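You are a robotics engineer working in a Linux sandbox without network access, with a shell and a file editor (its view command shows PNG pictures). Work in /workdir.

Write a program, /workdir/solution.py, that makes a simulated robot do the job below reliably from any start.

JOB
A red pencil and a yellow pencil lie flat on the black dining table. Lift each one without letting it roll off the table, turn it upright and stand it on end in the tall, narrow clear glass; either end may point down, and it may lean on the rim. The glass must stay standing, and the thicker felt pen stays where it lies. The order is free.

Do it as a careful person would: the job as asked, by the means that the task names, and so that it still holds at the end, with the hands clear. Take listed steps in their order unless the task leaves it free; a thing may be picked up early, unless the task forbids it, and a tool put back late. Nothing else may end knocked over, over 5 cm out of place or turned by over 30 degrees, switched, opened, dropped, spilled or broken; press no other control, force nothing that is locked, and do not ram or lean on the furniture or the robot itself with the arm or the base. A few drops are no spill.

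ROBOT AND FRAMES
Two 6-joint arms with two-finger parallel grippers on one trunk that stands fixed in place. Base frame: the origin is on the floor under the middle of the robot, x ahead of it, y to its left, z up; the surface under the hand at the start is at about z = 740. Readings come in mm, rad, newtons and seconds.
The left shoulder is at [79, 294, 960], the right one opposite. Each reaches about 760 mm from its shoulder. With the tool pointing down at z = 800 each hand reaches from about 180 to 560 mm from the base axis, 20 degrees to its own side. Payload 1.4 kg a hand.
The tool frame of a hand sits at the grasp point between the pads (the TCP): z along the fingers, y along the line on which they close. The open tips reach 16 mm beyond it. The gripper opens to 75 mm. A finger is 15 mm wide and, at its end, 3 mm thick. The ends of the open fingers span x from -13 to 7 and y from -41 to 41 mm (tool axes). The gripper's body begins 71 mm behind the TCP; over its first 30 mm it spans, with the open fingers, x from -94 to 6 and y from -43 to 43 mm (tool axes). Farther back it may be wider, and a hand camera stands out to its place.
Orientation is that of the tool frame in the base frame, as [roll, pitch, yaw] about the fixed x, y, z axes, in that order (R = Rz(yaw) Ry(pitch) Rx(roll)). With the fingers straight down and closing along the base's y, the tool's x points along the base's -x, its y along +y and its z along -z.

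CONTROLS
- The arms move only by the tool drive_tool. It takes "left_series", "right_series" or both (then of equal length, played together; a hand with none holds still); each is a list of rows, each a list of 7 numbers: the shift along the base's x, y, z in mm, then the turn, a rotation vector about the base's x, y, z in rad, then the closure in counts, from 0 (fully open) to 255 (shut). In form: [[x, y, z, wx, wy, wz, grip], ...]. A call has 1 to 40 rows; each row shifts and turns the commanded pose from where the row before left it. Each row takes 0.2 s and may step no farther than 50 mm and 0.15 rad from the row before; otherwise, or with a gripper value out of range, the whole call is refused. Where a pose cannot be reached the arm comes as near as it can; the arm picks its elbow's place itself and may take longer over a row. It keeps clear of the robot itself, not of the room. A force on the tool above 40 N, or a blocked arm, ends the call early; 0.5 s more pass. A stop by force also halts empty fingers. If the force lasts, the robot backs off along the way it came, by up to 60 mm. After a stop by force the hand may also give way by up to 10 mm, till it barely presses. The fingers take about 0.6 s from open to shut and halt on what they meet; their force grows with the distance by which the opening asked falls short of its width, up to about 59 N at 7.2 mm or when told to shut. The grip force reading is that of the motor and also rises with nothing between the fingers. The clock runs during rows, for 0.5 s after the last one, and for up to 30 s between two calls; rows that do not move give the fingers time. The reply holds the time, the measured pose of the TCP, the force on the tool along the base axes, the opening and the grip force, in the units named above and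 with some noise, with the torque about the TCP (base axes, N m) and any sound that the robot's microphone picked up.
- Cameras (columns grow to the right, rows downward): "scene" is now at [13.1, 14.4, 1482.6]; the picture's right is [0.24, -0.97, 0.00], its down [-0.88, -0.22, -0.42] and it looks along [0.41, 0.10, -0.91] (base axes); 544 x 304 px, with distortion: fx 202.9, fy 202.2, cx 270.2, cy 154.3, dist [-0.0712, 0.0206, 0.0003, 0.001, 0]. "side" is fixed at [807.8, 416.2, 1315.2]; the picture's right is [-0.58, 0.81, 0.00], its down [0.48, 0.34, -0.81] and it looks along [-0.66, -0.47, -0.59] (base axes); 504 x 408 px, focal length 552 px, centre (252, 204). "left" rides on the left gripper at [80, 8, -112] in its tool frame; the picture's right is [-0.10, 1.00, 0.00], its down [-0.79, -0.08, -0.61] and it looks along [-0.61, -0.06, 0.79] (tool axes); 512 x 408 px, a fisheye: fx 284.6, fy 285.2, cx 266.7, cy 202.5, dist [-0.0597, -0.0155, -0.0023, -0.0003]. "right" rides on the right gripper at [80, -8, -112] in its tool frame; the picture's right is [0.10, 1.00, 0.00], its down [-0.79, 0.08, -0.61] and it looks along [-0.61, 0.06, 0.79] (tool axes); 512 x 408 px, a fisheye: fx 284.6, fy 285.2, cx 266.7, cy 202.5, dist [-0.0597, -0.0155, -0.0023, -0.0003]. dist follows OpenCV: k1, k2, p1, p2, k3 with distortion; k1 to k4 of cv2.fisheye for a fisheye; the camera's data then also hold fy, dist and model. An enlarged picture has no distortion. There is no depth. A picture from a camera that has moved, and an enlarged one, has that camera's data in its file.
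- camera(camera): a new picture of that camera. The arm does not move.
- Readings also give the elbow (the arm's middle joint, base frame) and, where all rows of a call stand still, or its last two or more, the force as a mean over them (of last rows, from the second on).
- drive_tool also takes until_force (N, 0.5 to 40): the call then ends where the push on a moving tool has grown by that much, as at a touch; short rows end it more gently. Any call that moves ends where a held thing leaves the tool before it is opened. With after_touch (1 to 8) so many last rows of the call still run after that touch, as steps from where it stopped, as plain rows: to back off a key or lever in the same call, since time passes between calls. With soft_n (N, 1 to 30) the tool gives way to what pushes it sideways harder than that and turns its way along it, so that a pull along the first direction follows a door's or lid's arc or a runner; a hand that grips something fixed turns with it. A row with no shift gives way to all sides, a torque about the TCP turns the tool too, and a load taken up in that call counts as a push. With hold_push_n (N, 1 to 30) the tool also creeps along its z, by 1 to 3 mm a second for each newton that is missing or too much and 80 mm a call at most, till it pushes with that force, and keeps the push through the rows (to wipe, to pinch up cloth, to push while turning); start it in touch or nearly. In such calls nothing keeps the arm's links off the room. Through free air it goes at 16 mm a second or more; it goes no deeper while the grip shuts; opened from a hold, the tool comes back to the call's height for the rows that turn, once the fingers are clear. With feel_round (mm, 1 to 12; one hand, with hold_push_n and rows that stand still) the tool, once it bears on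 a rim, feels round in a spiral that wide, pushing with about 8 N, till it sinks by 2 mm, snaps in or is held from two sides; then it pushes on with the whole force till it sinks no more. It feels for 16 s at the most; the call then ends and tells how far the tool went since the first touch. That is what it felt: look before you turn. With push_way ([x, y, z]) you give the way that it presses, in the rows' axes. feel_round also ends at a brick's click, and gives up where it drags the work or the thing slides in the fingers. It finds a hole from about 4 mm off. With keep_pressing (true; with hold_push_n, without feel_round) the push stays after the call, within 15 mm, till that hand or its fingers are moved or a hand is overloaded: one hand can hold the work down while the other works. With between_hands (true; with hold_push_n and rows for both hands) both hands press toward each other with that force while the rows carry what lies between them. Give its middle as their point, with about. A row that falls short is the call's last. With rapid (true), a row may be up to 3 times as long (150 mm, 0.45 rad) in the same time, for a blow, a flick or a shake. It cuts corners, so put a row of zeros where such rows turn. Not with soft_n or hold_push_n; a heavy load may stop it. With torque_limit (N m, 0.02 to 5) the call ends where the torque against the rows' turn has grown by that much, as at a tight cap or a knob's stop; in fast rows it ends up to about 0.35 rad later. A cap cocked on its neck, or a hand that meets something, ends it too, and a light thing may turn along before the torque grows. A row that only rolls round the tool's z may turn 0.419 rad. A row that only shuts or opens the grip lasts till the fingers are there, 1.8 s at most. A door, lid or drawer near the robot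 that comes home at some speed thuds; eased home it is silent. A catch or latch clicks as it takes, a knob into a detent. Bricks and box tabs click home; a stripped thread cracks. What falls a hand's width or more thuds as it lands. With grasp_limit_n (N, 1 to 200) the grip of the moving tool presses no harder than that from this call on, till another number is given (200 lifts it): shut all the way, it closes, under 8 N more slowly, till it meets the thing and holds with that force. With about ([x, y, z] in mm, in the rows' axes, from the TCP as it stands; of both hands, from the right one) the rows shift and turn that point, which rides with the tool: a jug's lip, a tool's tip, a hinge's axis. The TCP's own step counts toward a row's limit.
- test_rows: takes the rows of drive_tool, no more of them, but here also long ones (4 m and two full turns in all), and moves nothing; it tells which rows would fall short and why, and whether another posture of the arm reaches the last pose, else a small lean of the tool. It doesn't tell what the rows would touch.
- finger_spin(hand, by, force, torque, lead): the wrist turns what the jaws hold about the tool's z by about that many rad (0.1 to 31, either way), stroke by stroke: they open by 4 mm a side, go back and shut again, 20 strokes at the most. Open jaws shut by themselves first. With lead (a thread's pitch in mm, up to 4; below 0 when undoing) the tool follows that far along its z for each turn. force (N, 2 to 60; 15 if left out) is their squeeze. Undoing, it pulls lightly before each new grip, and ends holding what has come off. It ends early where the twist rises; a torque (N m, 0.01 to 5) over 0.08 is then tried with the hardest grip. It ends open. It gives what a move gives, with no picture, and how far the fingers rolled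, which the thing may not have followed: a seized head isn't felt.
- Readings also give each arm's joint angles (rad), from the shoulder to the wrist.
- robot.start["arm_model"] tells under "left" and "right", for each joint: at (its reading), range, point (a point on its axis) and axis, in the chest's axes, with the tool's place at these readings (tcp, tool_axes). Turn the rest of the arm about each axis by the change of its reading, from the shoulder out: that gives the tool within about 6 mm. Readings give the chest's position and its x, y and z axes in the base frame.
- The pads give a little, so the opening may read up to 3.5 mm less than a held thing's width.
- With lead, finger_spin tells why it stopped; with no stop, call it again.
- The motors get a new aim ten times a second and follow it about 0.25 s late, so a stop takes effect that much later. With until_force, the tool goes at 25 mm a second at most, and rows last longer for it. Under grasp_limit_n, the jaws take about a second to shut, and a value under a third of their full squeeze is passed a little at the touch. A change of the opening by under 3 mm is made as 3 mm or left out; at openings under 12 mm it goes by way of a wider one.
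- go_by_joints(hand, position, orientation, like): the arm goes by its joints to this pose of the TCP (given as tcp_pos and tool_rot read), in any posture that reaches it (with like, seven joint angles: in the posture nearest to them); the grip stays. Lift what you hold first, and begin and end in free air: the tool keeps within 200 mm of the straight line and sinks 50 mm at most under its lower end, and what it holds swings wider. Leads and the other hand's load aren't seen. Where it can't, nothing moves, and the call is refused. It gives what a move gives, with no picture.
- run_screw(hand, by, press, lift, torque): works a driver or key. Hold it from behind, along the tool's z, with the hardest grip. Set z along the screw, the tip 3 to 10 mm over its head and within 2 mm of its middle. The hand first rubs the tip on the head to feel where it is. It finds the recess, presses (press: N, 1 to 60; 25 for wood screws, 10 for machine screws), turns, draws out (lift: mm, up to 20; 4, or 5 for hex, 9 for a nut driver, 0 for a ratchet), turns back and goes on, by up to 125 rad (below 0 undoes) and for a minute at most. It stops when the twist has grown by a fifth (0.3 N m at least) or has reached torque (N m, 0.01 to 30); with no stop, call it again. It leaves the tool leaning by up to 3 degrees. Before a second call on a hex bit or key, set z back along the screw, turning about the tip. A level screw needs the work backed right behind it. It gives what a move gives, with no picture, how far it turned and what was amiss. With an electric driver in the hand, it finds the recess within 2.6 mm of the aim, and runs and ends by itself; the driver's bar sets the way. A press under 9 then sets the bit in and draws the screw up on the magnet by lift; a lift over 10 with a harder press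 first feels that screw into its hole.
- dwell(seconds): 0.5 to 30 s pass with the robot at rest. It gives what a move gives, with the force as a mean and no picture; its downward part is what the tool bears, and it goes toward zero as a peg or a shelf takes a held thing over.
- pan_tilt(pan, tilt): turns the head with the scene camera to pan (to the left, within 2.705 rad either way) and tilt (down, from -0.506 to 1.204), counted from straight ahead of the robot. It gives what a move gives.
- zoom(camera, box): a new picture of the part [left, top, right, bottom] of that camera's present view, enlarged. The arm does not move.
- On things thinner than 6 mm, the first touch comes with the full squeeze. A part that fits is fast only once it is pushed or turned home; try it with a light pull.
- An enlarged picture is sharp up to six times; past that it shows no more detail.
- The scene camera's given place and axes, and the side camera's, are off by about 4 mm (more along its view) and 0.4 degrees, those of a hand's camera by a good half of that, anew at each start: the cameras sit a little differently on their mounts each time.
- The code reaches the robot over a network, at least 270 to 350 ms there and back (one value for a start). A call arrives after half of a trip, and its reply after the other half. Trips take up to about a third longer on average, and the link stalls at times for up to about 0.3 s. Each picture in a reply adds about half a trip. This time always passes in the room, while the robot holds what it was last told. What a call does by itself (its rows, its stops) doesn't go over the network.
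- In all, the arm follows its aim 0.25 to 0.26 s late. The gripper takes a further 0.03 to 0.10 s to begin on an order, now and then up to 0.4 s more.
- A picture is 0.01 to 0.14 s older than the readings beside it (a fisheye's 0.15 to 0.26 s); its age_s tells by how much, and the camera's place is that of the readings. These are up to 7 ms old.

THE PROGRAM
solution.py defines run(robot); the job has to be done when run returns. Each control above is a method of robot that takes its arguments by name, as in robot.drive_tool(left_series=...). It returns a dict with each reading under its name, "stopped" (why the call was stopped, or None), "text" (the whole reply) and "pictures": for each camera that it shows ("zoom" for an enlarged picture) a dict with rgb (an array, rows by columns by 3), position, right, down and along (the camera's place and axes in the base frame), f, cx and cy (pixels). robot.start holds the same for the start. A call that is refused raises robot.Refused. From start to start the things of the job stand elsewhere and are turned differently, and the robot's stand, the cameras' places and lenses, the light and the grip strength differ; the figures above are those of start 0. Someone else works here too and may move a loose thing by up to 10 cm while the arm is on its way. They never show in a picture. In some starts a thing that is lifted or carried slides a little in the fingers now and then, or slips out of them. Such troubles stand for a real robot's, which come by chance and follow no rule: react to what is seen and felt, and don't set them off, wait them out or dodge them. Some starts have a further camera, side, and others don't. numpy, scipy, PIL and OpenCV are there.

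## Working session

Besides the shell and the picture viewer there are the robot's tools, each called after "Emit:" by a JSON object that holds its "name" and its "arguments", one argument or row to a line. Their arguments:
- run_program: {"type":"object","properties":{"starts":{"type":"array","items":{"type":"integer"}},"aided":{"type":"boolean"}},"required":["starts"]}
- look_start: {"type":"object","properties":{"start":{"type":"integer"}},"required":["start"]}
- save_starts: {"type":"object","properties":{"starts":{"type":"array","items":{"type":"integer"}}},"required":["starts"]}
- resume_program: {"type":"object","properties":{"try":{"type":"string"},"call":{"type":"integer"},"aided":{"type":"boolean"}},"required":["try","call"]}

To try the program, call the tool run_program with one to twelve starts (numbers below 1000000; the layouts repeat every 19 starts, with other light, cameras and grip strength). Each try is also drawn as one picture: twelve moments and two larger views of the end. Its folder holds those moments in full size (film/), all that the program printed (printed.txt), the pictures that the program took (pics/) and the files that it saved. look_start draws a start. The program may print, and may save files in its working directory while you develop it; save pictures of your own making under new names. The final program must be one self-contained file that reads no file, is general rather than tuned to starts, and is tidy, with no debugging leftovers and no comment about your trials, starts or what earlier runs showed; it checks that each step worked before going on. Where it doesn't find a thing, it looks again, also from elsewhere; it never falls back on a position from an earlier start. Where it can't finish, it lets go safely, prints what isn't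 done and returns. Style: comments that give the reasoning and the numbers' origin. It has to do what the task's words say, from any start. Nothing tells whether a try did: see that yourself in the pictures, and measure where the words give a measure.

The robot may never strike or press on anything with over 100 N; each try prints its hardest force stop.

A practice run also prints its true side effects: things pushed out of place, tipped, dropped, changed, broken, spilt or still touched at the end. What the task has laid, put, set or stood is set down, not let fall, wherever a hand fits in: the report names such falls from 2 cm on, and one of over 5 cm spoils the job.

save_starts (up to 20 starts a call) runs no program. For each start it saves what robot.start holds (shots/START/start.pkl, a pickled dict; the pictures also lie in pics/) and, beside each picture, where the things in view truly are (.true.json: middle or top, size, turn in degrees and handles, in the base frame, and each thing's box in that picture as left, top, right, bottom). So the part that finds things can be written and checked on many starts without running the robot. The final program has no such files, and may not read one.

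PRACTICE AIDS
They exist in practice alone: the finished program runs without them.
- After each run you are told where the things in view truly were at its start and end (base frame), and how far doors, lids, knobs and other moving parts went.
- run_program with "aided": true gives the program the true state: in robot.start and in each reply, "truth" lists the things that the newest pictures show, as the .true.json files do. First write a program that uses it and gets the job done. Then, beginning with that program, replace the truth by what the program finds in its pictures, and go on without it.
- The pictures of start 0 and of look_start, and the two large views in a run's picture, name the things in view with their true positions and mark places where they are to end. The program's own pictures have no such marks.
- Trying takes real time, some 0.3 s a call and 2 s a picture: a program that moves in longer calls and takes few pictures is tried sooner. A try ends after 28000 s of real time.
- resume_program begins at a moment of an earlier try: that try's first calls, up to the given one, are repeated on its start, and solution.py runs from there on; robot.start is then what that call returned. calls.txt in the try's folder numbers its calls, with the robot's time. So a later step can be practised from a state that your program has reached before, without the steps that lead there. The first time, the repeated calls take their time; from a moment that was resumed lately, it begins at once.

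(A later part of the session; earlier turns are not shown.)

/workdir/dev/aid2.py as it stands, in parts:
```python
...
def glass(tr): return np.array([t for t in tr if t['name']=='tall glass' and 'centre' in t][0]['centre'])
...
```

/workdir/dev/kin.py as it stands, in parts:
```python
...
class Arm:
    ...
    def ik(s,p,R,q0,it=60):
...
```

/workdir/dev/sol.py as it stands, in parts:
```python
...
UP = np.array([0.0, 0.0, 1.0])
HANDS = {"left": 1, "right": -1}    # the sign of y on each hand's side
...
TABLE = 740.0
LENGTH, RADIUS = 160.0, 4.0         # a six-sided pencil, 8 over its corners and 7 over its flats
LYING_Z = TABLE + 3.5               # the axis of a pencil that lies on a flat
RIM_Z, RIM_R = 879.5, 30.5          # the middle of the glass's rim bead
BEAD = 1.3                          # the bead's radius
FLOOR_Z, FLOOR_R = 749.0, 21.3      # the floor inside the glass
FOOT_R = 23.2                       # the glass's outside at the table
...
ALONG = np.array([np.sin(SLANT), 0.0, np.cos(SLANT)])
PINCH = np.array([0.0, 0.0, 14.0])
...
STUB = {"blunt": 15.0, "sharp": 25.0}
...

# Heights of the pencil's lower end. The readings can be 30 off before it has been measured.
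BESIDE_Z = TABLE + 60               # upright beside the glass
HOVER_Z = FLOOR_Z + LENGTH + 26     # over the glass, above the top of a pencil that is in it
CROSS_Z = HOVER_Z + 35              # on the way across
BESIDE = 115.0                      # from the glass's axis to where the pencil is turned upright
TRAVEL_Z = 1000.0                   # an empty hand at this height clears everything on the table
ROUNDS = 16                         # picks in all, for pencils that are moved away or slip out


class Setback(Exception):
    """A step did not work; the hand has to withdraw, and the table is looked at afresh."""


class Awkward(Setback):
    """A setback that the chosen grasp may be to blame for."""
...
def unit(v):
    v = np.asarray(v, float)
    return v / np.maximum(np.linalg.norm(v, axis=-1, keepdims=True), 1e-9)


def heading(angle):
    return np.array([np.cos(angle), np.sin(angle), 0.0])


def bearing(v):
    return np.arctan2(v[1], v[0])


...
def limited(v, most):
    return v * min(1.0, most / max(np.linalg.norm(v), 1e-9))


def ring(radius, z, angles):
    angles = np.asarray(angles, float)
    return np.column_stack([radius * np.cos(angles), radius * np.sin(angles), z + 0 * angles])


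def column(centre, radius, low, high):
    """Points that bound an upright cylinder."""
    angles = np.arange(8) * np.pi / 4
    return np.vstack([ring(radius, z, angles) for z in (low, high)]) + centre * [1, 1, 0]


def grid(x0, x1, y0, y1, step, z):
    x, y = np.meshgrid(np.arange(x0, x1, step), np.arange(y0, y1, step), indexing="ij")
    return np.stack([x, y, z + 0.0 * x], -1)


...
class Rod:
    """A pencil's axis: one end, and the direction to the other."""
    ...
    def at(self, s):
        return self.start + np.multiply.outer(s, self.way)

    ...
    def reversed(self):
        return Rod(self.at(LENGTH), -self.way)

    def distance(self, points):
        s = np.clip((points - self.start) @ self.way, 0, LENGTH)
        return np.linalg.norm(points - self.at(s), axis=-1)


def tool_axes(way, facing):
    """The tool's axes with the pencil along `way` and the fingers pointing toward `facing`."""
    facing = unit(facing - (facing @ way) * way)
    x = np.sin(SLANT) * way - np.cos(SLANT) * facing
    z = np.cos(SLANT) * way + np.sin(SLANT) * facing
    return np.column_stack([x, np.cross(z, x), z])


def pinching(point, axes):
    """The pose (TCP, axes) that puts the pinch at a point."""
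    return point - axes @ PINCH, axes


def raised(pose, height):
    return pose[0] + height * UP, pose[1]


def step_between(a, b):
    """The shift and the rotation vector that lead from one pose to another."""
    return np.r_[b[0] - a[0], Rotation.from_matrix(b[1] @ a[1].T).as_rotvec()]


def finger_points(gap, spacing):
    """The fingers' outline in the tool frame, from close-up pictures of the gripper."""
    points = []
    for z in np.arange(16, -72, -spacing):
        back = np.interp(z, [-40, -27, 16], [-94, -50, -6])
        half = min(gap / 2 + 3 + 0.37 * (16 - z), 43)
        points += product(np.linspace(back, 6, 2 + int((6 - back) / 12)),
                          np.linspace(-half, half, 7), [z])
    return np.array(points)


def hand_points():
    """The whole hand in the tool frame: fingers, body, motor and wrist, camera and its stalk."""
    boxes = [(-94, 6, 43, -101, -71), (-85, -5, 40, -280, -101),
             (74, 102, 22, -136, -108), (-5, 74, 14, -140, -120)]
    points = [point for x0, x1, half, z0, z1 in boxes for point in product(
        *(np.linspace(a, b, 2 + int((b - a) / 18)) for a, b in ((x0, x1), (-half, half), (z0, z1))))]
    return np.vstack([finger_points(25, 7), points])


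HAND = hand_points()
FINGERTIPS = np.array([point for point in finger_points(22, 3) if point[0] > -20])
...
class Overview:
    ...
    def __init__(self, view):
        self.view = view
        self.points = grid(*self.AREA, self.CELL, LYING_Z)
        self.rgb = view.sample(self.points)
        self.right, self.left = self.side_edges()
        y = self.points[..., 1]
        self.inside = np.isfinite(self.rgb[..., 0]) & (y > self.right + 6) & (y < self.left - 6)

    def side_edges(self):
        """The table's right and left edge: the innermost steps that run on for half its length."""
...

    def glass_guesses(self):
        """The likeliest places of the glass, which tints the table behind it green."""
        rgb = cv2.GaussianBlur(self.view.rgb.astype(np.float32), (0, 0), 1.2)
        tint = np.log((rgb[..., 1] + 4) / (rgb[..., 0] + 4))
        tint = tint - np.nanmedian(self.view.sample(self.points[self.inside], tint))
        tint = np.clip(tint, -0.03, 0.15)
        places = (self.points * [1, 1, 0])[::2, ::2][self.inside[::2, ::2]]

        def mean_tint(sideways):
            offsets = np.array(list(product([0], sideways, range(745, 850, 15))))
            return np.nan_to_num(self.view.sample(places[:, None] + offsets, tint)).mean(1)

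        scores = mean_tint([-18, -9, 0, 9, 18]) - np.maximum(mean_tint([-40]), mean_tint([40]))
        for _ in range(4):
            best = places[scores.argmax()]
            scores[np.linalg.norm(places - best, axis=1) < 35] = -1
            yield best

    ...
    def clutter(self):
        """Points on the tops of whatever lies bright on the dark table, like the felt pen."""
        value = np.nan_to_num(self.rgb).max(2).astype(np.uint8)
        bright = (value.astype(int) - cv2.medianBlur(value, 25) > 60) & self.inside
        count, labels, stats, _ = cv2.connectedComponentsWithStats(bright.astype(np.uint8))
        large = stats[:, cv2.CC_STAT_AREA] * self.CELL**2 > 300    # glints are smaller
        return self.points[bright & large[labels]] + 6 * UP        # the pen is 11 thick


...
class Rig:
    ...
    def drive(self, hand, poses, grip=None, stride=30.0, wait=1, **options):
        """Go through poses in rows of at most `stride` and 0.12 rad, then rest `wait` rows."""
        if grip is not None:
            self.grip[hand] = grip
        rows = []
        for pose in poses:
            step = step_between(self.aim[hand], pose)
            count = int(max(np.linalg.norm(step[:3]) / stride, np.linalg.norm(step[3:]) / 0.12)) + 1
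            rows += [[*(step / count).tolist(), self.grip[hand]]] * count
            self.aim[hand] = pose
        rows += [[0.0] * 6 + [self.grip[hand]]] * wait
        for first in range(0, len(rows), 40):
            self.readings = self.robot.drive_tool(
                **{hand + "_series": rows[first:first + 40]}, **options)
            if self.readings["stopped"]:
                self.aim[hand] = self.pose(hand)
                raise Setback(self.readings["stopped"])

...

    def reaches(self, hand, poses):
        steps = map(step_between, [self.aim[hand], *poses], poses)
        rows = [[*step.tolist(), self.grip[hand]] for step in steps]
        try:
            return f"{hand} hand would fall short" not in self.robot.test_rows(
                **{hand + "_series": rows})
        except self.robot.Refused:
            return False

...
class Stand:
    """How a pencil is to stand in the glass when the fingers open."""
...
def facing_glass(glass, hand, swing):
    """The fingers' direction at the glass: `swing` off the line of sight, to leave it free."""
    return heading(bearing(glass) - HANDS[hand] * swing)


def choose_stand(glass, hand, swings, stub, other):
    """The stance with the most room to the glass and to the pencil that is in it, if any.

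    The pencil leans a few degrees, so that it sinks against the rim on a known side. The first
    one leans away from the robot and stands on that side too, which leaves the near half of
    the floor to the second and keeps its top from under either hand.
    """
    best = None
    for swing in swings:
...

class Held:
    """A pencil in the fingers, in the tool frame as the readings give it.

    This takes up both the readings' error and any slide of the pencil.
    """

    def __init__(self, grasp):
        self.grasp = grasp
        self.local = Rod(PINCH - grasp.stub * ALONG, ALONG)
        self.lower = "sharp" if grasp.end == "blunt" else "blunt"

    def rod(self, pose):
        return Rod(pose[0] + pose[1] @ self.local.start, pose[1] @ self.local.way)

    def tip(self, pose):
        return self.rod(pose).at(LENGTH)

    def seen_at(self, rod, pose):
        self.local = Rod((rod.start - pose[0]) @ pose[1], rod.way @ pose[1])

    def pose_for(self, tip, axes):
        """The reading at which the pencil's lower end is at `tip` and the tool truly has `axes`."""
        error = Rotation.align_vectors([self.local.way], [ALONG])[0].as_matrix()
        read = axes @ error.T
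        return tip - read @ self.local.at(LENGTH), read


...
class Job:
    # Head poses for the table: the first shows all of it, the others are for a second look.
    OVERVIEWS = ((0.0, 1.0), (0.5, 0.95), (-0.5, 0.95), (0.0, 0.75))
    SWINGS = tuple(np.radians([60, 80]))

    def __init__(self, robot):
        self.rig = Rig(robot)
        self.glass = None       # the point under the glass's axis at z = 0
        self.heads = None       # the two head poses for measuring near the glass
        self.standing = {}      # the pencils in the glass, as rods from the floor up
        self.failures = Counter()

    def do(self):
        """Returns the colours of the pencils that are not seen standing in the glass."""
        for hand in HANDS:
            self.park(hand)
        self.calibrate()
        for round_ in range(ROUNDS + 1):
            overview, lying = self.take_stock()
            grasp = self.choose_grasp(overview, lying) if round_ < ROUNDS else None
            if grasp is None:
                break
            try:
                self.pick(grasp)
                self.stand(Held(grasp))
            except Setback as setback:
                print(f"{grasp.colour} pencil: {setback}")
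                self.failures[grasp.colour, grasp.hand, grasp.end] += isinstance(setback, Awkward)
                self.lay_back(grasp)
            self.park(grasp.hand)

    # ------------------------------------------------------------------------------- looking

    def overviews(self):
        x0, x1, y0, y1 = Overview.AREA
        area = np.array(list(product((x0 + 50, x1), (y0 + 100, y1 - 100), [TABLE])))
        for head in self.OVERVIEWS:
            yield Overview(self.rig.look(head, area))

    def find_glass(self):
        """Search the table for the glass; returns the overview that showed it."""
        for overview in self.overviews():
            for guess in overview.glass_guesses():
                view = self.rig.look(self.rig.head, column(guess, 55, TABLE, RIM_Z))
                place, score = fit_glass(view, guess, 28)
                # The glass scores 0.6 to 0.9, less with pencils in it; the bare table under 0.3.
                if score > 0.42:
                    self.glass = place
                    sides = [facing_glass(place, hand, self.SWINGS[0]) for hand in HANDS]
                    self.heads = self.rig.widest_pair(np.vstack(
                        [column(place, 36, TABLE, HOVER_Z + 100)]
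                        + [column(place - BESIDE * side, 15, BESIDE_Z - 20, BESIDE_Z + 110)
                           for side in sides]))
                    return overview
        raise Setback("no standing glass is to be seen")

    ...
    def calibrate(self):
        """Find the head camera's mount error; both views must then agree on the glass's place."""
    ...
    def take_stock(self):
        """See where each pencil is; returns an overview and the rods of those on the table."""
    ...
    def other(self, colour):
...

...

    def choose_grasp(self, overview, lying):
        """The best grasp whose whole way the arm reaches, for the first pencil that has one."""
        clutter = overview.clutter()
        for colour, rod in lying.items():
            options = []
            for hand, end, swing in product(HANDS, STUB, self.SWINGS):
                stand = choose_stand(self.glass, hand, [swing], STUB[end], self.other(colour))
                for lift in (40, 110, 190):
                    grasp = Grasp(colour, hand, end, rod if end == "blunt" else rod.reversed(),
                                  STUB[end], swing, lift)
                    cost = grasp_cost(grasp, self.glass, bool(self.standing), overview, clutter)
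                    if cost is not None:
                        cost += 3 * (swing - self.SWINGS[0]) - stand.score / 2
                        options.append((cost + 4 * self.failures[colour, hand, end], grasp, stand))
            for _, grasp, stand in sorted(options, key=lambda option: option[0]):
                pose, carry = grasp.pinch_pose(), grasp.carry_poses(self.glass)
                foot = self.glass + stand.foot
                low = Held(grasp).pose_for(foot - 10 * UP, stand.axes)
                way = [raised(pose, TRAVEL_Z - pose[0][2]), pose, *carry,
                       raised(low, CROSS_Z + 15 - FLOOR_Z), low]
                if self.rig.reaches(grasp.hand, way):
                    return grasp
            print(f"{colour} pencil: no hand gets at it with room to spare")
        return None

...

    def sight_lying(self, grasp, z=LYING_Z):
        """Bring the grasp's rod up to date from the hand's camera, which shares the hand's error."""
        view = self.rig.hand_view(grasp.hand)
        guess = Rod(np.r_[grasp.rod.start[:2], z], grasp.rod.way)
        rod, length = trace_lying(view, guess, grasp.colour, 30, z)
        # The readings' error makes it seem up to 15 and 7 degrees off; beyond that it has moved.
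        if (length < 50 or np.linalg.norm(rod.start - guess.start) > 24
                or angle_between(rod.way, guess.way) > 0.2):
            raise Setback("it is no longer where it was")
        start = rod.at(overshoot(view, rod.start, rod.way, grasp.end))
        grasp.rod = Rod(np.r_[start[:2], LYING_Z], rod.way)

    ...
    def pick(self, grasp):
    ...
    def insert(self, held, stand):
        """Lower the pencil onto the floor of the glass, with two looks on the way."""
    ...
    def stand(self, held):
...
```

```bash
cd /workdir; cp dev/sol.py dev/sol_v1.py; python - <<'E'
import pickle
log=pickle.load(open('/workdir/runs/009_start128/log.pkl','rb'))
print([k for k in log[149][2]]); print(log[149][2]['stopped'])
E
python - <<'E'
p='/workdir/dev/sol.py'; s=open(p).read()
def sub(a,b,new):
    global s
    i=s.index(a); j=s.index(b,i) if b else len(s)
    s=s[:i]+new+s[j:]
def rep(a,b):
    global s
    assert s.count(a)==1,(s.count(a),a)
    s=s.replace(a,b)

sub('# Heights of the pencil','class Setback','''BESIDE = 115.0                      # from the glass's axis to where the pencil is turned upright
BESIDE_Z = TABLE + 60               # its lower end there, where the readings can be 30 off
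# The lower end's height over the glass, or over a pencil that is in it.
HOVER = 22.0                        # for the last look before it goes in
CROSS = 48.0                        # on the way across, where a stretched arm sags by 15
TRAVEL_Z = 955.0                    # an empty hand at this height clears a pencil in the glass
ROUNDS = 20                         # picks in all, for pencils that are moved away or slip out


''')
rep('''def finger_points(''','''def divided(a, b, stride):
    """The way from one pose to another as a count of equal steps, and that step."""
    step = step_between(a, b)
    count = int(max(np.linalg.norm(step[:3]) / stride, np.linalg.norm(step[3:]) / 0.12)) + 1
    return count, step / count


def poses_along(poses):
    """The poses that a hand passes on its way through some, at most 20 apart."""
    passed = poses[:1]
    for a, b in zip(poses, poses[1:]):
        count, step = divided(a, b, 20)
        passed += [(a[0] + i * step[:3], Rotation.from_rotvec(i * step[3:]).as_matrix() @ a[1])
                   for i in range(1, count + 1)]
    return passed


def park_pose(hand):
    """Aside with the fingers down, out of the head's view of the table."""
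    return np.array([300.0, 300.0 * HANDS[hand], 1000.0]), np.diag([-1.0, 1.0, -1.0])


def finger_points(''')
rep('''    points = [point for x0, x1, half, z0, z1 in boxes for point in product(
        *(np.linspace(a, b, 2 + int((b - a) / 18)) for a, b in ((x0, x1), (-half, half), (z0, z1))))]
    return np.vstack([finger_points(25, 7), points])
''','''    points = list(finger_points(25, 7))
    for x0, x1, half, z0, z1 in boxes:
        spans = (x0, x1), (-half, half), (z0, z1)
        points += product(*(np.linspace(a, b, 2 + int((b - a) / 18)) for a, b in spans))
    return np.array(points)
''')
sub('        self.right, self.left = self.side_edges()','    def glass_guesses','''        x, y = self.points[:, 0, 0], self.points[0, :, 1]
        # The innermost long steps are the table's edges. Chairs hide parts of its sides, and
        # both pencils in a line would run across half its width.
        sides = y[self.long_steps(self.rgb, 0.5)]
        self.right = sides[sides < 0].max(initial=y[0]) - self.CELL
        self.left = sides[sides > 0].min(initial=y[-1]) + self.CELL
        across = (y > self.right + 6) & (y < self.left - 6)
        ends = x[self.long_steps(self.rgb[:, across].transpose(1, 0, 2), 0.7)]
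        self.near = ends[ends < x.mean()].max(initial=x[0]) - self.CELL
        self.inside = np.isfinite(self.rgb[..., 0]) & np.outer(x > self.near + 6, across)

    @staticmethod
    def long_steps(rgb, share):
        """The columns of a map at which its colour steps by a quarter, over a share of them."""
        shade = cv2.GaussianBlur(np.log(rgb + 8), (1, 9), 3)
        step = np.abs(shade[:, 4:] - shade[:, :-4]).max(2)
        length = np.maximum(np.isfinite(step).sum(0), 100)
        return 2 + np.flatnonzero((np.nan_to_num(step) > 0.25).sum(0) > share * length)

''')
rep("count, labels, stats, _ = cv2.connectedComponentsWithStats","_, labels, stats, _ = cv2.connectedComponentsWithStats")
sub('''            step = step_between(self.aim[hand], pose)
''','    def reaches','''            count, step = divided(self.aim[hand], pose, stride)
            rows += [[*step.tolist(), self.grip[hand]]] * count
            self.aim[hand] = pose
        rows += [[0.0] * 6 + [self.grip[hand]]] * wait
        for first in range(0, len(rows), 40):
            self.readings = self.robot.drive_tool(
                **{hand + "_series": rows[first:first + 40]}, **options)
            short = f"{hand} hand out of reach" in self.readings["text"]
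            if short or self.readings["stopped"]:
                # This is true within the friction's 10 or so, until the hand is parked.
                self.aim[hand] = self.pose(hand)
                if short:
                    raise Awkward("the arm falls short")
                raise Setback(self.readings["stopped"].split(";")[0])

    def lag(self, hand):
        """How far the hand reads above its aim; friction makes that 3 to 7 on the way down."""
        return self.pose(hand)[0][2] - self.aim[hand][0][2]

    def steer(self, hand, pose, stride=12.0):
        """Go to where the readings give a pose.

        Friction holds the arm some mm off its aim. That lag stays the same as long as the hand
        goes on downward, so it is added to the aim.
        """
        lag = step_between(self.pose(hand), self.aim[hand])
        turn = Rotation.from_rotvec(limited(lag[3:], 0.04)).as_matrix()
        self.drive(hand, [(pose[0] + limited(lag[:3], 20), turn @ pose[1])], stride=stride)

    def park(self, hand, height):
        """Straight up to a height, then aside."""
        aim, parked = self.aim[hand], park_pose(hand)
        for pose in (raised(aim, max(height - aim[0][2], 0)), parked):
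            try:
                self.drive(hand, [pose], wait=0)
            except Setback as setback:
                print(f"{hand} hand, on its way aside: {setback}")
        # Rows are steps from the last aim, which a stop leaves in doubt; this sets it outright.
        try:
            self.readings = self.robot.go_by_joints(
                hand=hand, position=parked[0].tolist(), orientation=[np.pi, 0.0, np.pi],
                like=list(self.robot.start[hand + "_joint angles"]))
        except self.robot.Refused as refusal:
            print(f"{hand} hand, on its way aside: {refusal}")
        else:
            self.aim[hand] = self.pose(hand) if self.readings["stopped"] else parked

''')
sub('def choose_stand(','class Held','''def top_of_glass(filled):
    return FLOOR_Z + LENGTH if filled else RIM_Z + BEAD


def choose_stand(glass, hand, swings, stub, other):
    """The stance with the most room to the glass and to the pencil that is in it, if any.

    The pencil leans a few degrees, so that it sinks against the rim on a known side. The first
    one leans away from the robot and stands on that side too, which leaves the near half of
    the floor to the second and keeps its top from under either hand.
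    """
    best = None
    for swing in swings:
        facing = facing_glass(glass, hand, swing)
        if other is None:
            away = heading(bearing(glass) - HANDS[hand] * np.radians(25))
            choices = [(offset * away, (offset + 12) * away) for offset in (6, 4, 2)]
        else:
            angles = np.arange(12) * np.pi / 6
            feet = np.vstack([ring(radius, 0, angles) for radius in (7, 10, 12.5)])
            choices = [(foot, foot + lean) for foot in feet for lean in ring(9, 0, angles)]
        for foot, mouth in choices:
            rod = Rod(foot + FLOOR_Z * UP, unit(mouth - foot + (RIM_Z - FLOOR_Z) * UP))
            axes = tool_axes(-rod.way, facing)
            room = min(FLOOR_R - np.hypot(*foot[:2]), RIM_R - 3 - np.hypot(*mouth[:2])) - RADIUS
            # Where the fingers would come within 5 of the rim, they stop that much higher.
            fingers = rod.at(LENGTH - stub) + (FINGERTIPS - PINCH) @ axes.T
            over_rim = np.abs(np.hypot(fingers[:, 0], fingers[:, 1]) - RIM_R) < 3
            rise = max(RIM_Z + BEAD + 5 - fingers[over_rim, 2].min(), 0.0)
            if other is None:
                room = min(room, foot @ away)    # the room that is left to the second
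            else:
                # The pencil comes straight down, so it sweeps from the plumb line to its lean.
                s = np.arange(0, LENGTH, 8.0)
                swept = np.vstack([rod.at(s), rod.start + np.outer(s, UP)])
                room = min(room, other.distance(swept + glass).min() - 2 * RADIUS + 1)
                # The other's top stands higher than the fingers and must stay 6 from them.
                tops = other.at(np.array([0.85, 0.92, 1]) * LENGTH) - glass
                aside = np.linalg.norm(fingers[:, None, :2] - tops[:, :2], axis=2).min(1)
                under = fingers[aside < RADIUS + 6, 2]
                rise = max(rise, tops[-1, 2] + 5 - under.min(initial=np.inf))
            # Leaning away from the hand, it falls clear of the fingers.
            score = min(room, 8) - 0.5 * rise + 15 * rod.way @ facing - abs(swing - swings[0]) * 3
            if best is None or score > best.score:
                best = Stand(rod.start + rise * UP, axes, score)
    return best


@dataclass
class Grasp:
    """A way to take a lying pencil."""
    colour: str
    hand: str
    end: str        # the end that lies behind the fingers
    rod: Rod        # from that end
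    stub: float     # from that end to the pinch
    lift: float     # how high the pencil is raised before it is carried off

    def pinch_pose(self, rod=None):
        rod = rod or self.rod
        return pinching(rod.at(self.stub), tool_axes(rod.way, -UP))

    def approach(self, rod=None):
        """The empty hand's way: across at 110 or more, above all but the glass, then down."""
        pose = self.pinch_pose(rod)
        return [park_pose(self.hand), raised(pose, max(self.lift, 110)), pose]


@dataclass
class Upend(Grasp):
    """A grasp close to one end, to turn the pencil upright beside the glass."""
    swing: float    # see facing_glass

    def carry(self, glass):
        """Up a little, then round and upright, with the free end kept low: a slip falls short."""
        facing = facing_glass(glass, self.hand, self.swing)
        # Bearings from 0 to 2 pi make the pencil swing by the robot's side, as the wrist can.
        first, last = bearing(self.rod.way) % (2 * np.pi), bearing(-facing) % (2 * np.pi)
        poses = [raised(self.pinch_pose(), self.lift)]
        for share in np.linspace(0.1, 1, 10):
            out, pitch = heading(first + share * (last - first)), share * np.pi / 2
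            way = np.cos(pitch) * out - np.sin(pitch) * UP
            middle = (1 - share) * self.rod.at(LENGTH / 2) + share * (glass - BESIDE * facing)
            tip = middle + LENGTH / 2 * way
            tip[2] = max(LYING_Z + self.lift, TABLE + share * (BESIDE_Z - TABLE))
            axes = tool_axes(way, -np.sin(pitch) * out - np.cos(pitch) * UP)
            poses.append(pinching(tip - (LENGTH - self.stub) * way, axes))
        return poses


@dataclass
class Shift(Grasp):
    """A grasp anywhere along a pencil, to lay it where there is room to take it by an end."""
    goal: Rod

    def carry(self, glass):
        return [raised(self.pinch_pose(rod), self.lift) for rod in (self.rod, self.goal)]


class Obstacles:
    """What a hand has to keep clear of while it takes the pencil that lies along `rod`."""

    def __init__(self, glass, filled, overview, rod):
        self.glass, self.top, self.overview = glass, top_of_glass(filled), overview
        clutter = overview.clutter()
        self.others = cKDTree(clutter[rod.distance(clutter - 6 * UP) > RADIUS + 4])

    def room_to_glass(self, points):
        """The least distance from points to the glass, or to the pencil that sticks out of it."""
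        radius = np.interp(points[:, 2], [TABLE, RIM_Z, RIM_Z + 30],
                           [FOOT_R, RIM_R + BEAD, RIM_R + 8])
        aside = np.linalg.norm((points - self.glass)[:, :2], axis=1) - radius
        above = points[:, 2] - self.top
        return np.where(above > 0, np.hypot(aside.clip(0), above), aside).min()

    def free_places(self, rod):
        """Rods crosswise on the table with 25 of free space round them, the nearest first."""
        way = heading(np.copysign(np.pi / 2, rod.way[1]))
        table = self.overview
        # An end has to lie 80 inside the table's side; see the overhang below.
        middles = grid(table.near + 80, 500, table.right + 160, table.left - 159, 20, LYING_Z)
        for middle in sorted(middles.reshape(-1, 3), key=lambda m: np.linalg.norm(m - rod.at(80))):
            place = Rod(middle - LENGTH / 2 * way, way)
            points = place.at(np.linspace(0, LENGTH, 17))
            if min(self.room_to_glass(points), self.others.query(points)[0].min()) > 25:
                yield place

    def cost(self, grasp):
        """What speaks against a grasp, about 1 for a slight drawback; infinite if it collides."""
        carry = poses_along(grasp.carry(self.glass))
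        poses = poses_along(grasp.approach()) + carry
        if isinstance(grasp, Shift):
            poses += poses_along(grasp.approach(grasp.goal))
        hands = np.array([tcp + HAND @ axes.T for tcp, axes in poses])

        def doubt(axes):
            """The readings' error grows to 15 as the wrist turns the pencil upright."""
            return 15 * abs((axes @ ALONG)[2])

        room = min(self.room_to_glass(hand) - doubt(axes) for hand, (_, axes) in zip(hands, poses))
        # A pencil that lies close to the glass only has to come no closer.
        s = np.linspace(0, LENGTH, 17)
        allowance = max(20 - self.room_to_glass(grasp.rod.at(s)), 0)
        for tcp, axes in carry:
            pencil = tcp + (PINCH + np.outer(s - grasp.stub, ALONG)) @ axes.T
            room = min(room, self.room_to_glass(pencil) + allowance - doubt(axes))

        # Beside the table, chairs and a bag on one rise up to 55 above its top, from 20 beyond
        # its edge on; the gripper's body, which reaches 100 behind the pinch, would rest on them.
        low = hands[hands[..., 2] < TABLE + 55]
        overhang = max(low[:, 1].max() - self.overview.left, self.overview.right - low[:, 1].min())
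        finger_room = self.others.query(low, distance_upper_bound=10)[0].min()
        if room < 5 or finger_room < 1.5 or overhang > 20:
            return np.inf
        return ((max(28 - room, 0) / 5)**2 + (max(9 - finger_room, 0) / 2)**2
                + (max(overhang - 10, 0) / 5)**2 + grasp.lift / 50)


''')
rep('''    SWINGS = tuple(np.radians([60, 80]))
''','''    # See facing_glass. The first suits most places; the others are for a far or a near glass.
    SWINGS = tuple(np.radians([60, 45, 80]))
    FAIR = 8    # a grasp that costs more is tried only if the pencil cannot be laid elsewhere
''')
sub('    def do(self):','    # ------------------------------------------------------------------------------- looking','''    def do(self):
        """Look, take the next step and clear the view, until no pencil is left on the table."""
        for hand in HANDS:
            self.rig.park(hand, TRAVEL_Z)
        self.calibrate()
        for round_ in range(ROUNDS + 1):
            overview, lying = self.take_stock()
            grasp = self.choose_grasp(overview, lying) if round_ < ROUNDS else None
            if grasp is None:
                break
            try:
                self.pick(grasp)
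                if isinstance(grasp, Shift):
                    grasp.rod = grasp.goal
                    self.let_go(grasp)
                else:
                    self.stand(Held(grasp))
            except Setback as setback:
                print(f"{grasp.colour} pencil: {setback}")
                self.failures[grasp.colour, grasp.hand, grasp.end] += isinstance(setback, Awkward)
                self.let_go(grasp)
            # Near the glass the hand has to clear it; elsewhere it leaves the way it came.
            near_glass = np.hypot(*(self.rig.aim[grasp.hand][0] - self.glass)[:2]) < 150
            self.rig.park(grasp.hand, TRAVEL_Z if near_glass else grasp.approach()[1][0][2])

''')
rep("[column(place, 36, TABLE, HOVER_Z + 100)]","[column(place, 36, TABLE, top_of_glass(True) + HOVER + 100)]")
sub('    def choose_grasp(','    def sight_lying','''    def upends(self, colour, rod, obstacles):
        """The ways to stand a pencil that lies along a rod, as (cost, grasp, stance)."""
        for hand, end, swing in product(HANDS, STUB, self.SWINGS):
            held = rod if end == "blunt" else rod.reversed()
            grasps = [Upend(colour, hand, end, held, STUB[end], lift, swing) for lift in self.LIFTS]
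            # The wrist rolls 118 degrees each way from where the pencil points at the robot.
            if held.way[0] > 0.7:
                continue
            for grasp in grasps:
                cost = obstacles.cost(grasp)
                if cost < np.inf:
                    yield cost + self.drawbacks(grasp) + 3 * abs(swing - self.SWINGS[0]), grasp

    def choose_grasp(self, overview, lying):
        pass

    # ------------------------------------------------------------------------------- picking

''')
open(p,'w').write(s)
E
python - <<'E'
import sys,pickle; sys.path.insert(0,'/workdir/dev')
import numpy as np
from kin import *
from sol import *
log=pickle.load(open('/workdir/runs/009_start126/log.pkl','rb'))
A=Arm(log[0][2],'right'); q0=np.array(log[1][2]['right_joint angles']); q0=np.array([0.003, 0.047, 0.0, 1.695, 1.395, 1.567, -0.002])
def follow(poses):
    q=q0.copy()
    for p,R in poses_along(poses):
        q,e=A.ik(p,R,q,20)
        if e>0.01: return False
    return True
for deg in (90,-90,60,120,-120,180,30):
  print('way',deg)
  for x in range(640,259,-40):
    row=''
    for y in range(200,-401,-40):
        g=Grasp('r','right','b',Rod(np.array([x,y,LYING_Z]),heading(np.radians(deg))),0,40)
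        ok=follow(g.approach()); g.lift=190; ok2=ok and follow(g.approach())
        row+='#' if ok2 else '+' if ok else '.'
    print(x,row)
E
```

```text
['stopped', 'text', 't', 'left_tcp_pos', 'left_tool_rot', 'left_wrist_force', 'left_moment', 'left_gripper_width', 'left_finger_force', 'left_joint angles', 'left_elbow', 'left hand out of reach, approached as far as the arm can', 'right_tcp_pos', 'right_tool_rot', 'right_wrist_force', 'right_moment', 'right_gripper_width', 'right_finger_force', 'right_joint angles', 'right_elbow', "left joints allow a turn about the tool's z of", 'chest position', 'chest axes', 'head pan, tilt', 'truth', 'pictures']
None
way 90
640 ................
600 ................
560 .......+++++++..
520 .....+#######+++
480 .....##########+
440 ......##########
400 ......##########
360 .......#########
320 .......#########
280 ........########
way -90
640 ................
600 ................
560 ............++++
520 ..........+++###
480 ........+++#####
440 .......++#######
400 ......++########
360 ......++########
320 .....++#########
280 ....++##########
way 60
640 ................
600 ............+++.
560 ............###+
520 ...........#####
480 ...........#####
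440 ...........#####
400 ...........#####
360 ...........#####
320 ...........#####
280 ...........#####
way 120
640 ................
600 ................
560 ................
520 ................
480 .....++++++++++.
440 ...+++#######+++
400 ..++###########+
360 .+##############
320 +###############
280 .###############
way -120
640 ................
600 ................
560 ................
520 ................
480 ...........+++++
440 .........++++###
400 ........+++#####
360 .......++#######
320 ......++########
280 .....++#########
way 180
640 ................
600 ................
560 ................
520 ................
480 ................
440 ...........++++.
400 .......+++++++++
360 ......+++++####+
320 ....+++#########
280 ...+++##########
way 30
640 ................
600 ................
560 ................
520 ................
480 ................
440 ................
400 ................
360 ...............#
320 ...............#
280 ..............##
```

```bash
cd /workdir; python - <<'E'
import sys,pickle; sys.path.insert(0,'/workdir/dev')
import numpy as np
from kin import *
from sol import *
log=pickle.load(open('/workdir/runs/009_start126/log.pkl','rb'))
A=Arm(log[0][2],'right'); q0=np.array([0.003, 0.047, 0.0, 1.695, 1.395, 1.567, -0.002])
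for deg in (90,77,103,-90):
 for y in (-100,-200,-300):
  for lean in (0,8,15):
    row=[]
    for h in (0,30,70,110):
        way=heading(np.radians(deg)); out=np.cross(way,UP); out*=np.sign(out[0])
        ax=tool_axes(way,-UP*np.cos(np.radians(lean))+out*np.sin(np.radians(lean)))
        q=q0.copy()
        for p,R in poses_along([park_pose('right'),pinching(np.array([400,y,LYING_Z+h]),ax)]): q,e=A.ik(p,R,q,20)
        for x in range(400,800,5):
            q,e=A.ik(*pinching(np.array([x,y,LYING_Z+h]),ax),q,30)
            if e>0.003: break
        row.append(x-5)
    print(deg,y,lean,row,q.round(2))
E
python - <<'E'
import json,glob
for s in range(19):
    t=json.load(open(glob.glob(f'/workdir/shots/{s}/pics/*scene.true.json')[0]))
    t=t if isinstance(t,list) else t.get('things',t)
    print(s,[(x['name'][:5],x.get('centre')) for x in t if 'centre' in x and x['name'][:5] in('colou','tall ')])
E
```

```text
90 -100 0 [585, 585, 580, 570] [0.21 1.34 0.   0.18 1.54 1.31 1.79]
90 -100 8 [620, 620, 615, 605] [0.21 1.27 0.   0.35 1.33 1.34 1.78]
90 -100 15 [650, 645, 640, 635] [0.2  1.28 0.   0.36 1.19 1.37 1.77]
90 -200 0 [595, 595, 585, 575] [0.02 1.3  0.   0.28 1.54 1.31 1.59]
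90 -200 8 [630, 625, 620, 610] [0.02 1.32 0.   0.24 1.43 1.31 1.59]
90 -200 15 [655, 655, 650, 640] [0.02 1.33 0.   0.24 1.3  1.31 1.59]
90 -300 0 [585, 580, 575, 565] [-0.17  1.31  0.    0.26  1.54  1.31  1.39]
90 -300 8 [615, 615, 610, 600] [-0.17  1.29  0.    0.3   1.45  1.29  1.4 ]
90 -300 15 [645, 645, 640, 630] [-0.17  1.3   0.    0.3   1.32  1.27  1.41]
77 -100 0 [395, 395, 395, 395] [0.34 0.34 0.   1.97 0.69 1.35 2.06]
77 -100 8 [395, 395, 395, 395] [0.38 0.25 0.   2.1  0.53 1.43 2.06]
77 -100 15 [395, 395, 395, 395] [0.41 0.18 0.   2.22 0.38 1.51 2.06]
77 -200 0 [620, 615, 610, 605] [0.02 1.24 0.   0.39 1.43 1.32 1.83]
77 -200 8 [650, 650, 645, 635] [0.03 1.35 0.   0.19 1.4  1.35 1.84]
77 -200 15 [680, 675, 670, 665] [0.04 1.29 0.   0.34 1.19 1.39 1.84]
77 -300 0 [610, 605, 600, 590] [-0.17  1.31  0.    0.25  1.54  1.31  1.63]
77 -300 8 [640, 640, 635, 625] [-0.15  1.32  0.    0.24  1.42  1.32  1.65]
77 -300 15 [670, 670, 665, 655] [-0.14  1.33  0.    0.24  1.28  1.33  1.66]
103 -100 0 [560, 560, 555, 545] [0.22 1.28 0.   0.32 1.54 1.31 1.56]
103 -100 8 [595, 595, 590, 580] [0.2  1.28 0.   0.33 1.39 1.31 1.55]
103 -100 15 [625, 625, 620, 610] [0.19 1.29 0.   0.33 1.26 1.3  1.54]
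103 -200 0 [570, 570, 560, 550] [0.03 1.27 0.   0.33 1.54 1.31 1.36]
103 -200 8 [600, 600, 595, 585] [0.01 1.32 0.   0.24 1.5  1.29 1.35]
103 -200 15 [630, 630, 625, 615] [0.01 1.3  0.   0.3  1.33 1.26 1.35]
103 -300 0 [560, 555, 550, 535] [-0.17  1.19  0.    0.5   1.54  1.33  1.16]
103 -300 8 [590, 590, 585, 575] [-0.18  1.26  0.    0.37  1.49  1.28  1.16]
103 -300 15 [615, 615, 610, 600] [-0.18  1.33  0.    0.24  1.43  1.23  1.15]
-90 -100 0 [495, 495, 480, 465] [ 0.61  1.16  0.    0.56  1.54  1.78 -0.94]
-90 -100 8 [530, 530, 520, 505] [ 0.59  1.25  0.    0.39  1.54  1.86 -0.95]
-90 -100 15 [560, 555, 550, 540] [ 0.58  1.34  0.    0.21  1.51  1.93 -0.97]
-90 -200 0 [550, 550, 540, 525] [ 0.38  1.17  0.    0.53  1.54  1.81 -1.18]
-90 -200 8 [585, 585, 580, 565] [ 0.37  1.31  0.    0.25  1.54  1.87 -1.19]
-90 -200 15 [615, 615, 605, 600] [ 0.36  1.27  0.    0.36  1.35  1.91 -1.21]
-90 -300 0 [585, 580, 575, 565] [ 0.17  1.31  0.    0.26  1.54  1.83 -1.39]
-90 -300 8 [615, 615, 610, 600] [ 0.17  1.35  0.    0.18  1.51  1.85 -1.4 ]
-90 -300 15 [645, 645, 640, 630] [ 0.17  1.3   0.    0.3   1.32  1.87 -1.41]
0 [('colou', [370.0, 215.0, 744.0]), ('colou', [370.0, -125.0, 744.0]), ('tall ', [411.0, 73.0, 810.0])]
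1 [('colou', [470.0, 115.0, 744.0]), ('colou', [470.0, -225.0, 744.0]), ('tall ', [513.0, -31.0, 810.0])]
2 [('colou', [420.0, 165.0, 744.0]), ('colou', [420.0, -175.0, 744.0]), ('tall ', [488.0, 17.0, 810.0])]
3 [('colou', [470.0, 115.0, 744.0]), ('colou', [470.0, -225.0, 744.0]), ('tall ', [493.0, -31.0, 810.0])]
4 [('colou', [420.0, 115.0, 744.0]), ('colou', [420.0, -225.0, 744.0]), ('tall ', [409.0, -28.0, 810.0])]
5 [('colou', [370.0, 115.0, 744.0]), ('colou', [370.0, -225.0, 744.0]), ('tall ', [446.0, -27.0, 810.0])]
6 [('colou', [370.0, 215.0, 744.0]), ('colou', [370.0, -125.0, 744.0]), ('tall ', [420.0, 68.0, 810.0])]
7 [('colou', [420.0, 165.0, 744.0]), ('colou', [420.0, -175.0, 744.0]), ('tall ', [465.0, 24.0, 810.0])]
8 [('colou', [370.0, 165.0, 744.0]), ('colou', [370.0, -175.0, 744.0]), ('tall ', [444.0, 21.0, 810.0])]
9 [('colou', [420.0, 115.0, 744.0]), ('colou', [420.0, -225.0, 744.0]), ('tall ', [478.0, -33.0, 810.0])]
10 [('colou', [470.0, 165.0, 744.0]), ('colou', [470.0, -175.0, 744.0]), ('tall ', [512.0, 19.0, 810.0])]
11 [('colou', [420.0, 165.0, 744.0]), ('colou', [420.0, -175.0, 744.0]), ('tall ', [486.0, 18.0, 810.0])]
12 [('colou', [420.0, 215.0, 744.0]), ('colou', [420.0, -125.0, 744.0]), ('tall ', [567.0, 72.0, 810.0])]
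13 [('colou', [420.0, 165.0, 744.0]), ('colou', [420.0, -175.0, 744.0]), ('tall ', [562.0, 19.0, 810.0])]
14 [('colou', [420.0, 165.0, 744.0]), ('colou', [420.0, -175.0, 744.0]), ('tall ', [432.0, 21.0, 810.0])]
15 [('colou', [470.0, 165.0, 744.0]), ('colou', [470.0, -175.0, 744.0]), ('tall ', [540.0, -5.0, 810.0])]
16 [('colou', [420.0, 165.0, 744.0]), ('colou', [420.0, -175.0, 744.0]), ('tall ', [490.0, -5.0, 810.0])]
17 [('colou', [470.0, 165.0, 744.0]), ('colou', [470.0, -175.0, 744.0]), ('tall ', [540.0, -5.0, 810.0])]
18 [('colou', [420.0, 165.0, 744.0]), ('colou', [420.0, -175.0, 744.0]), ('tall ', [490.0, -5.0, 810.0])]
```

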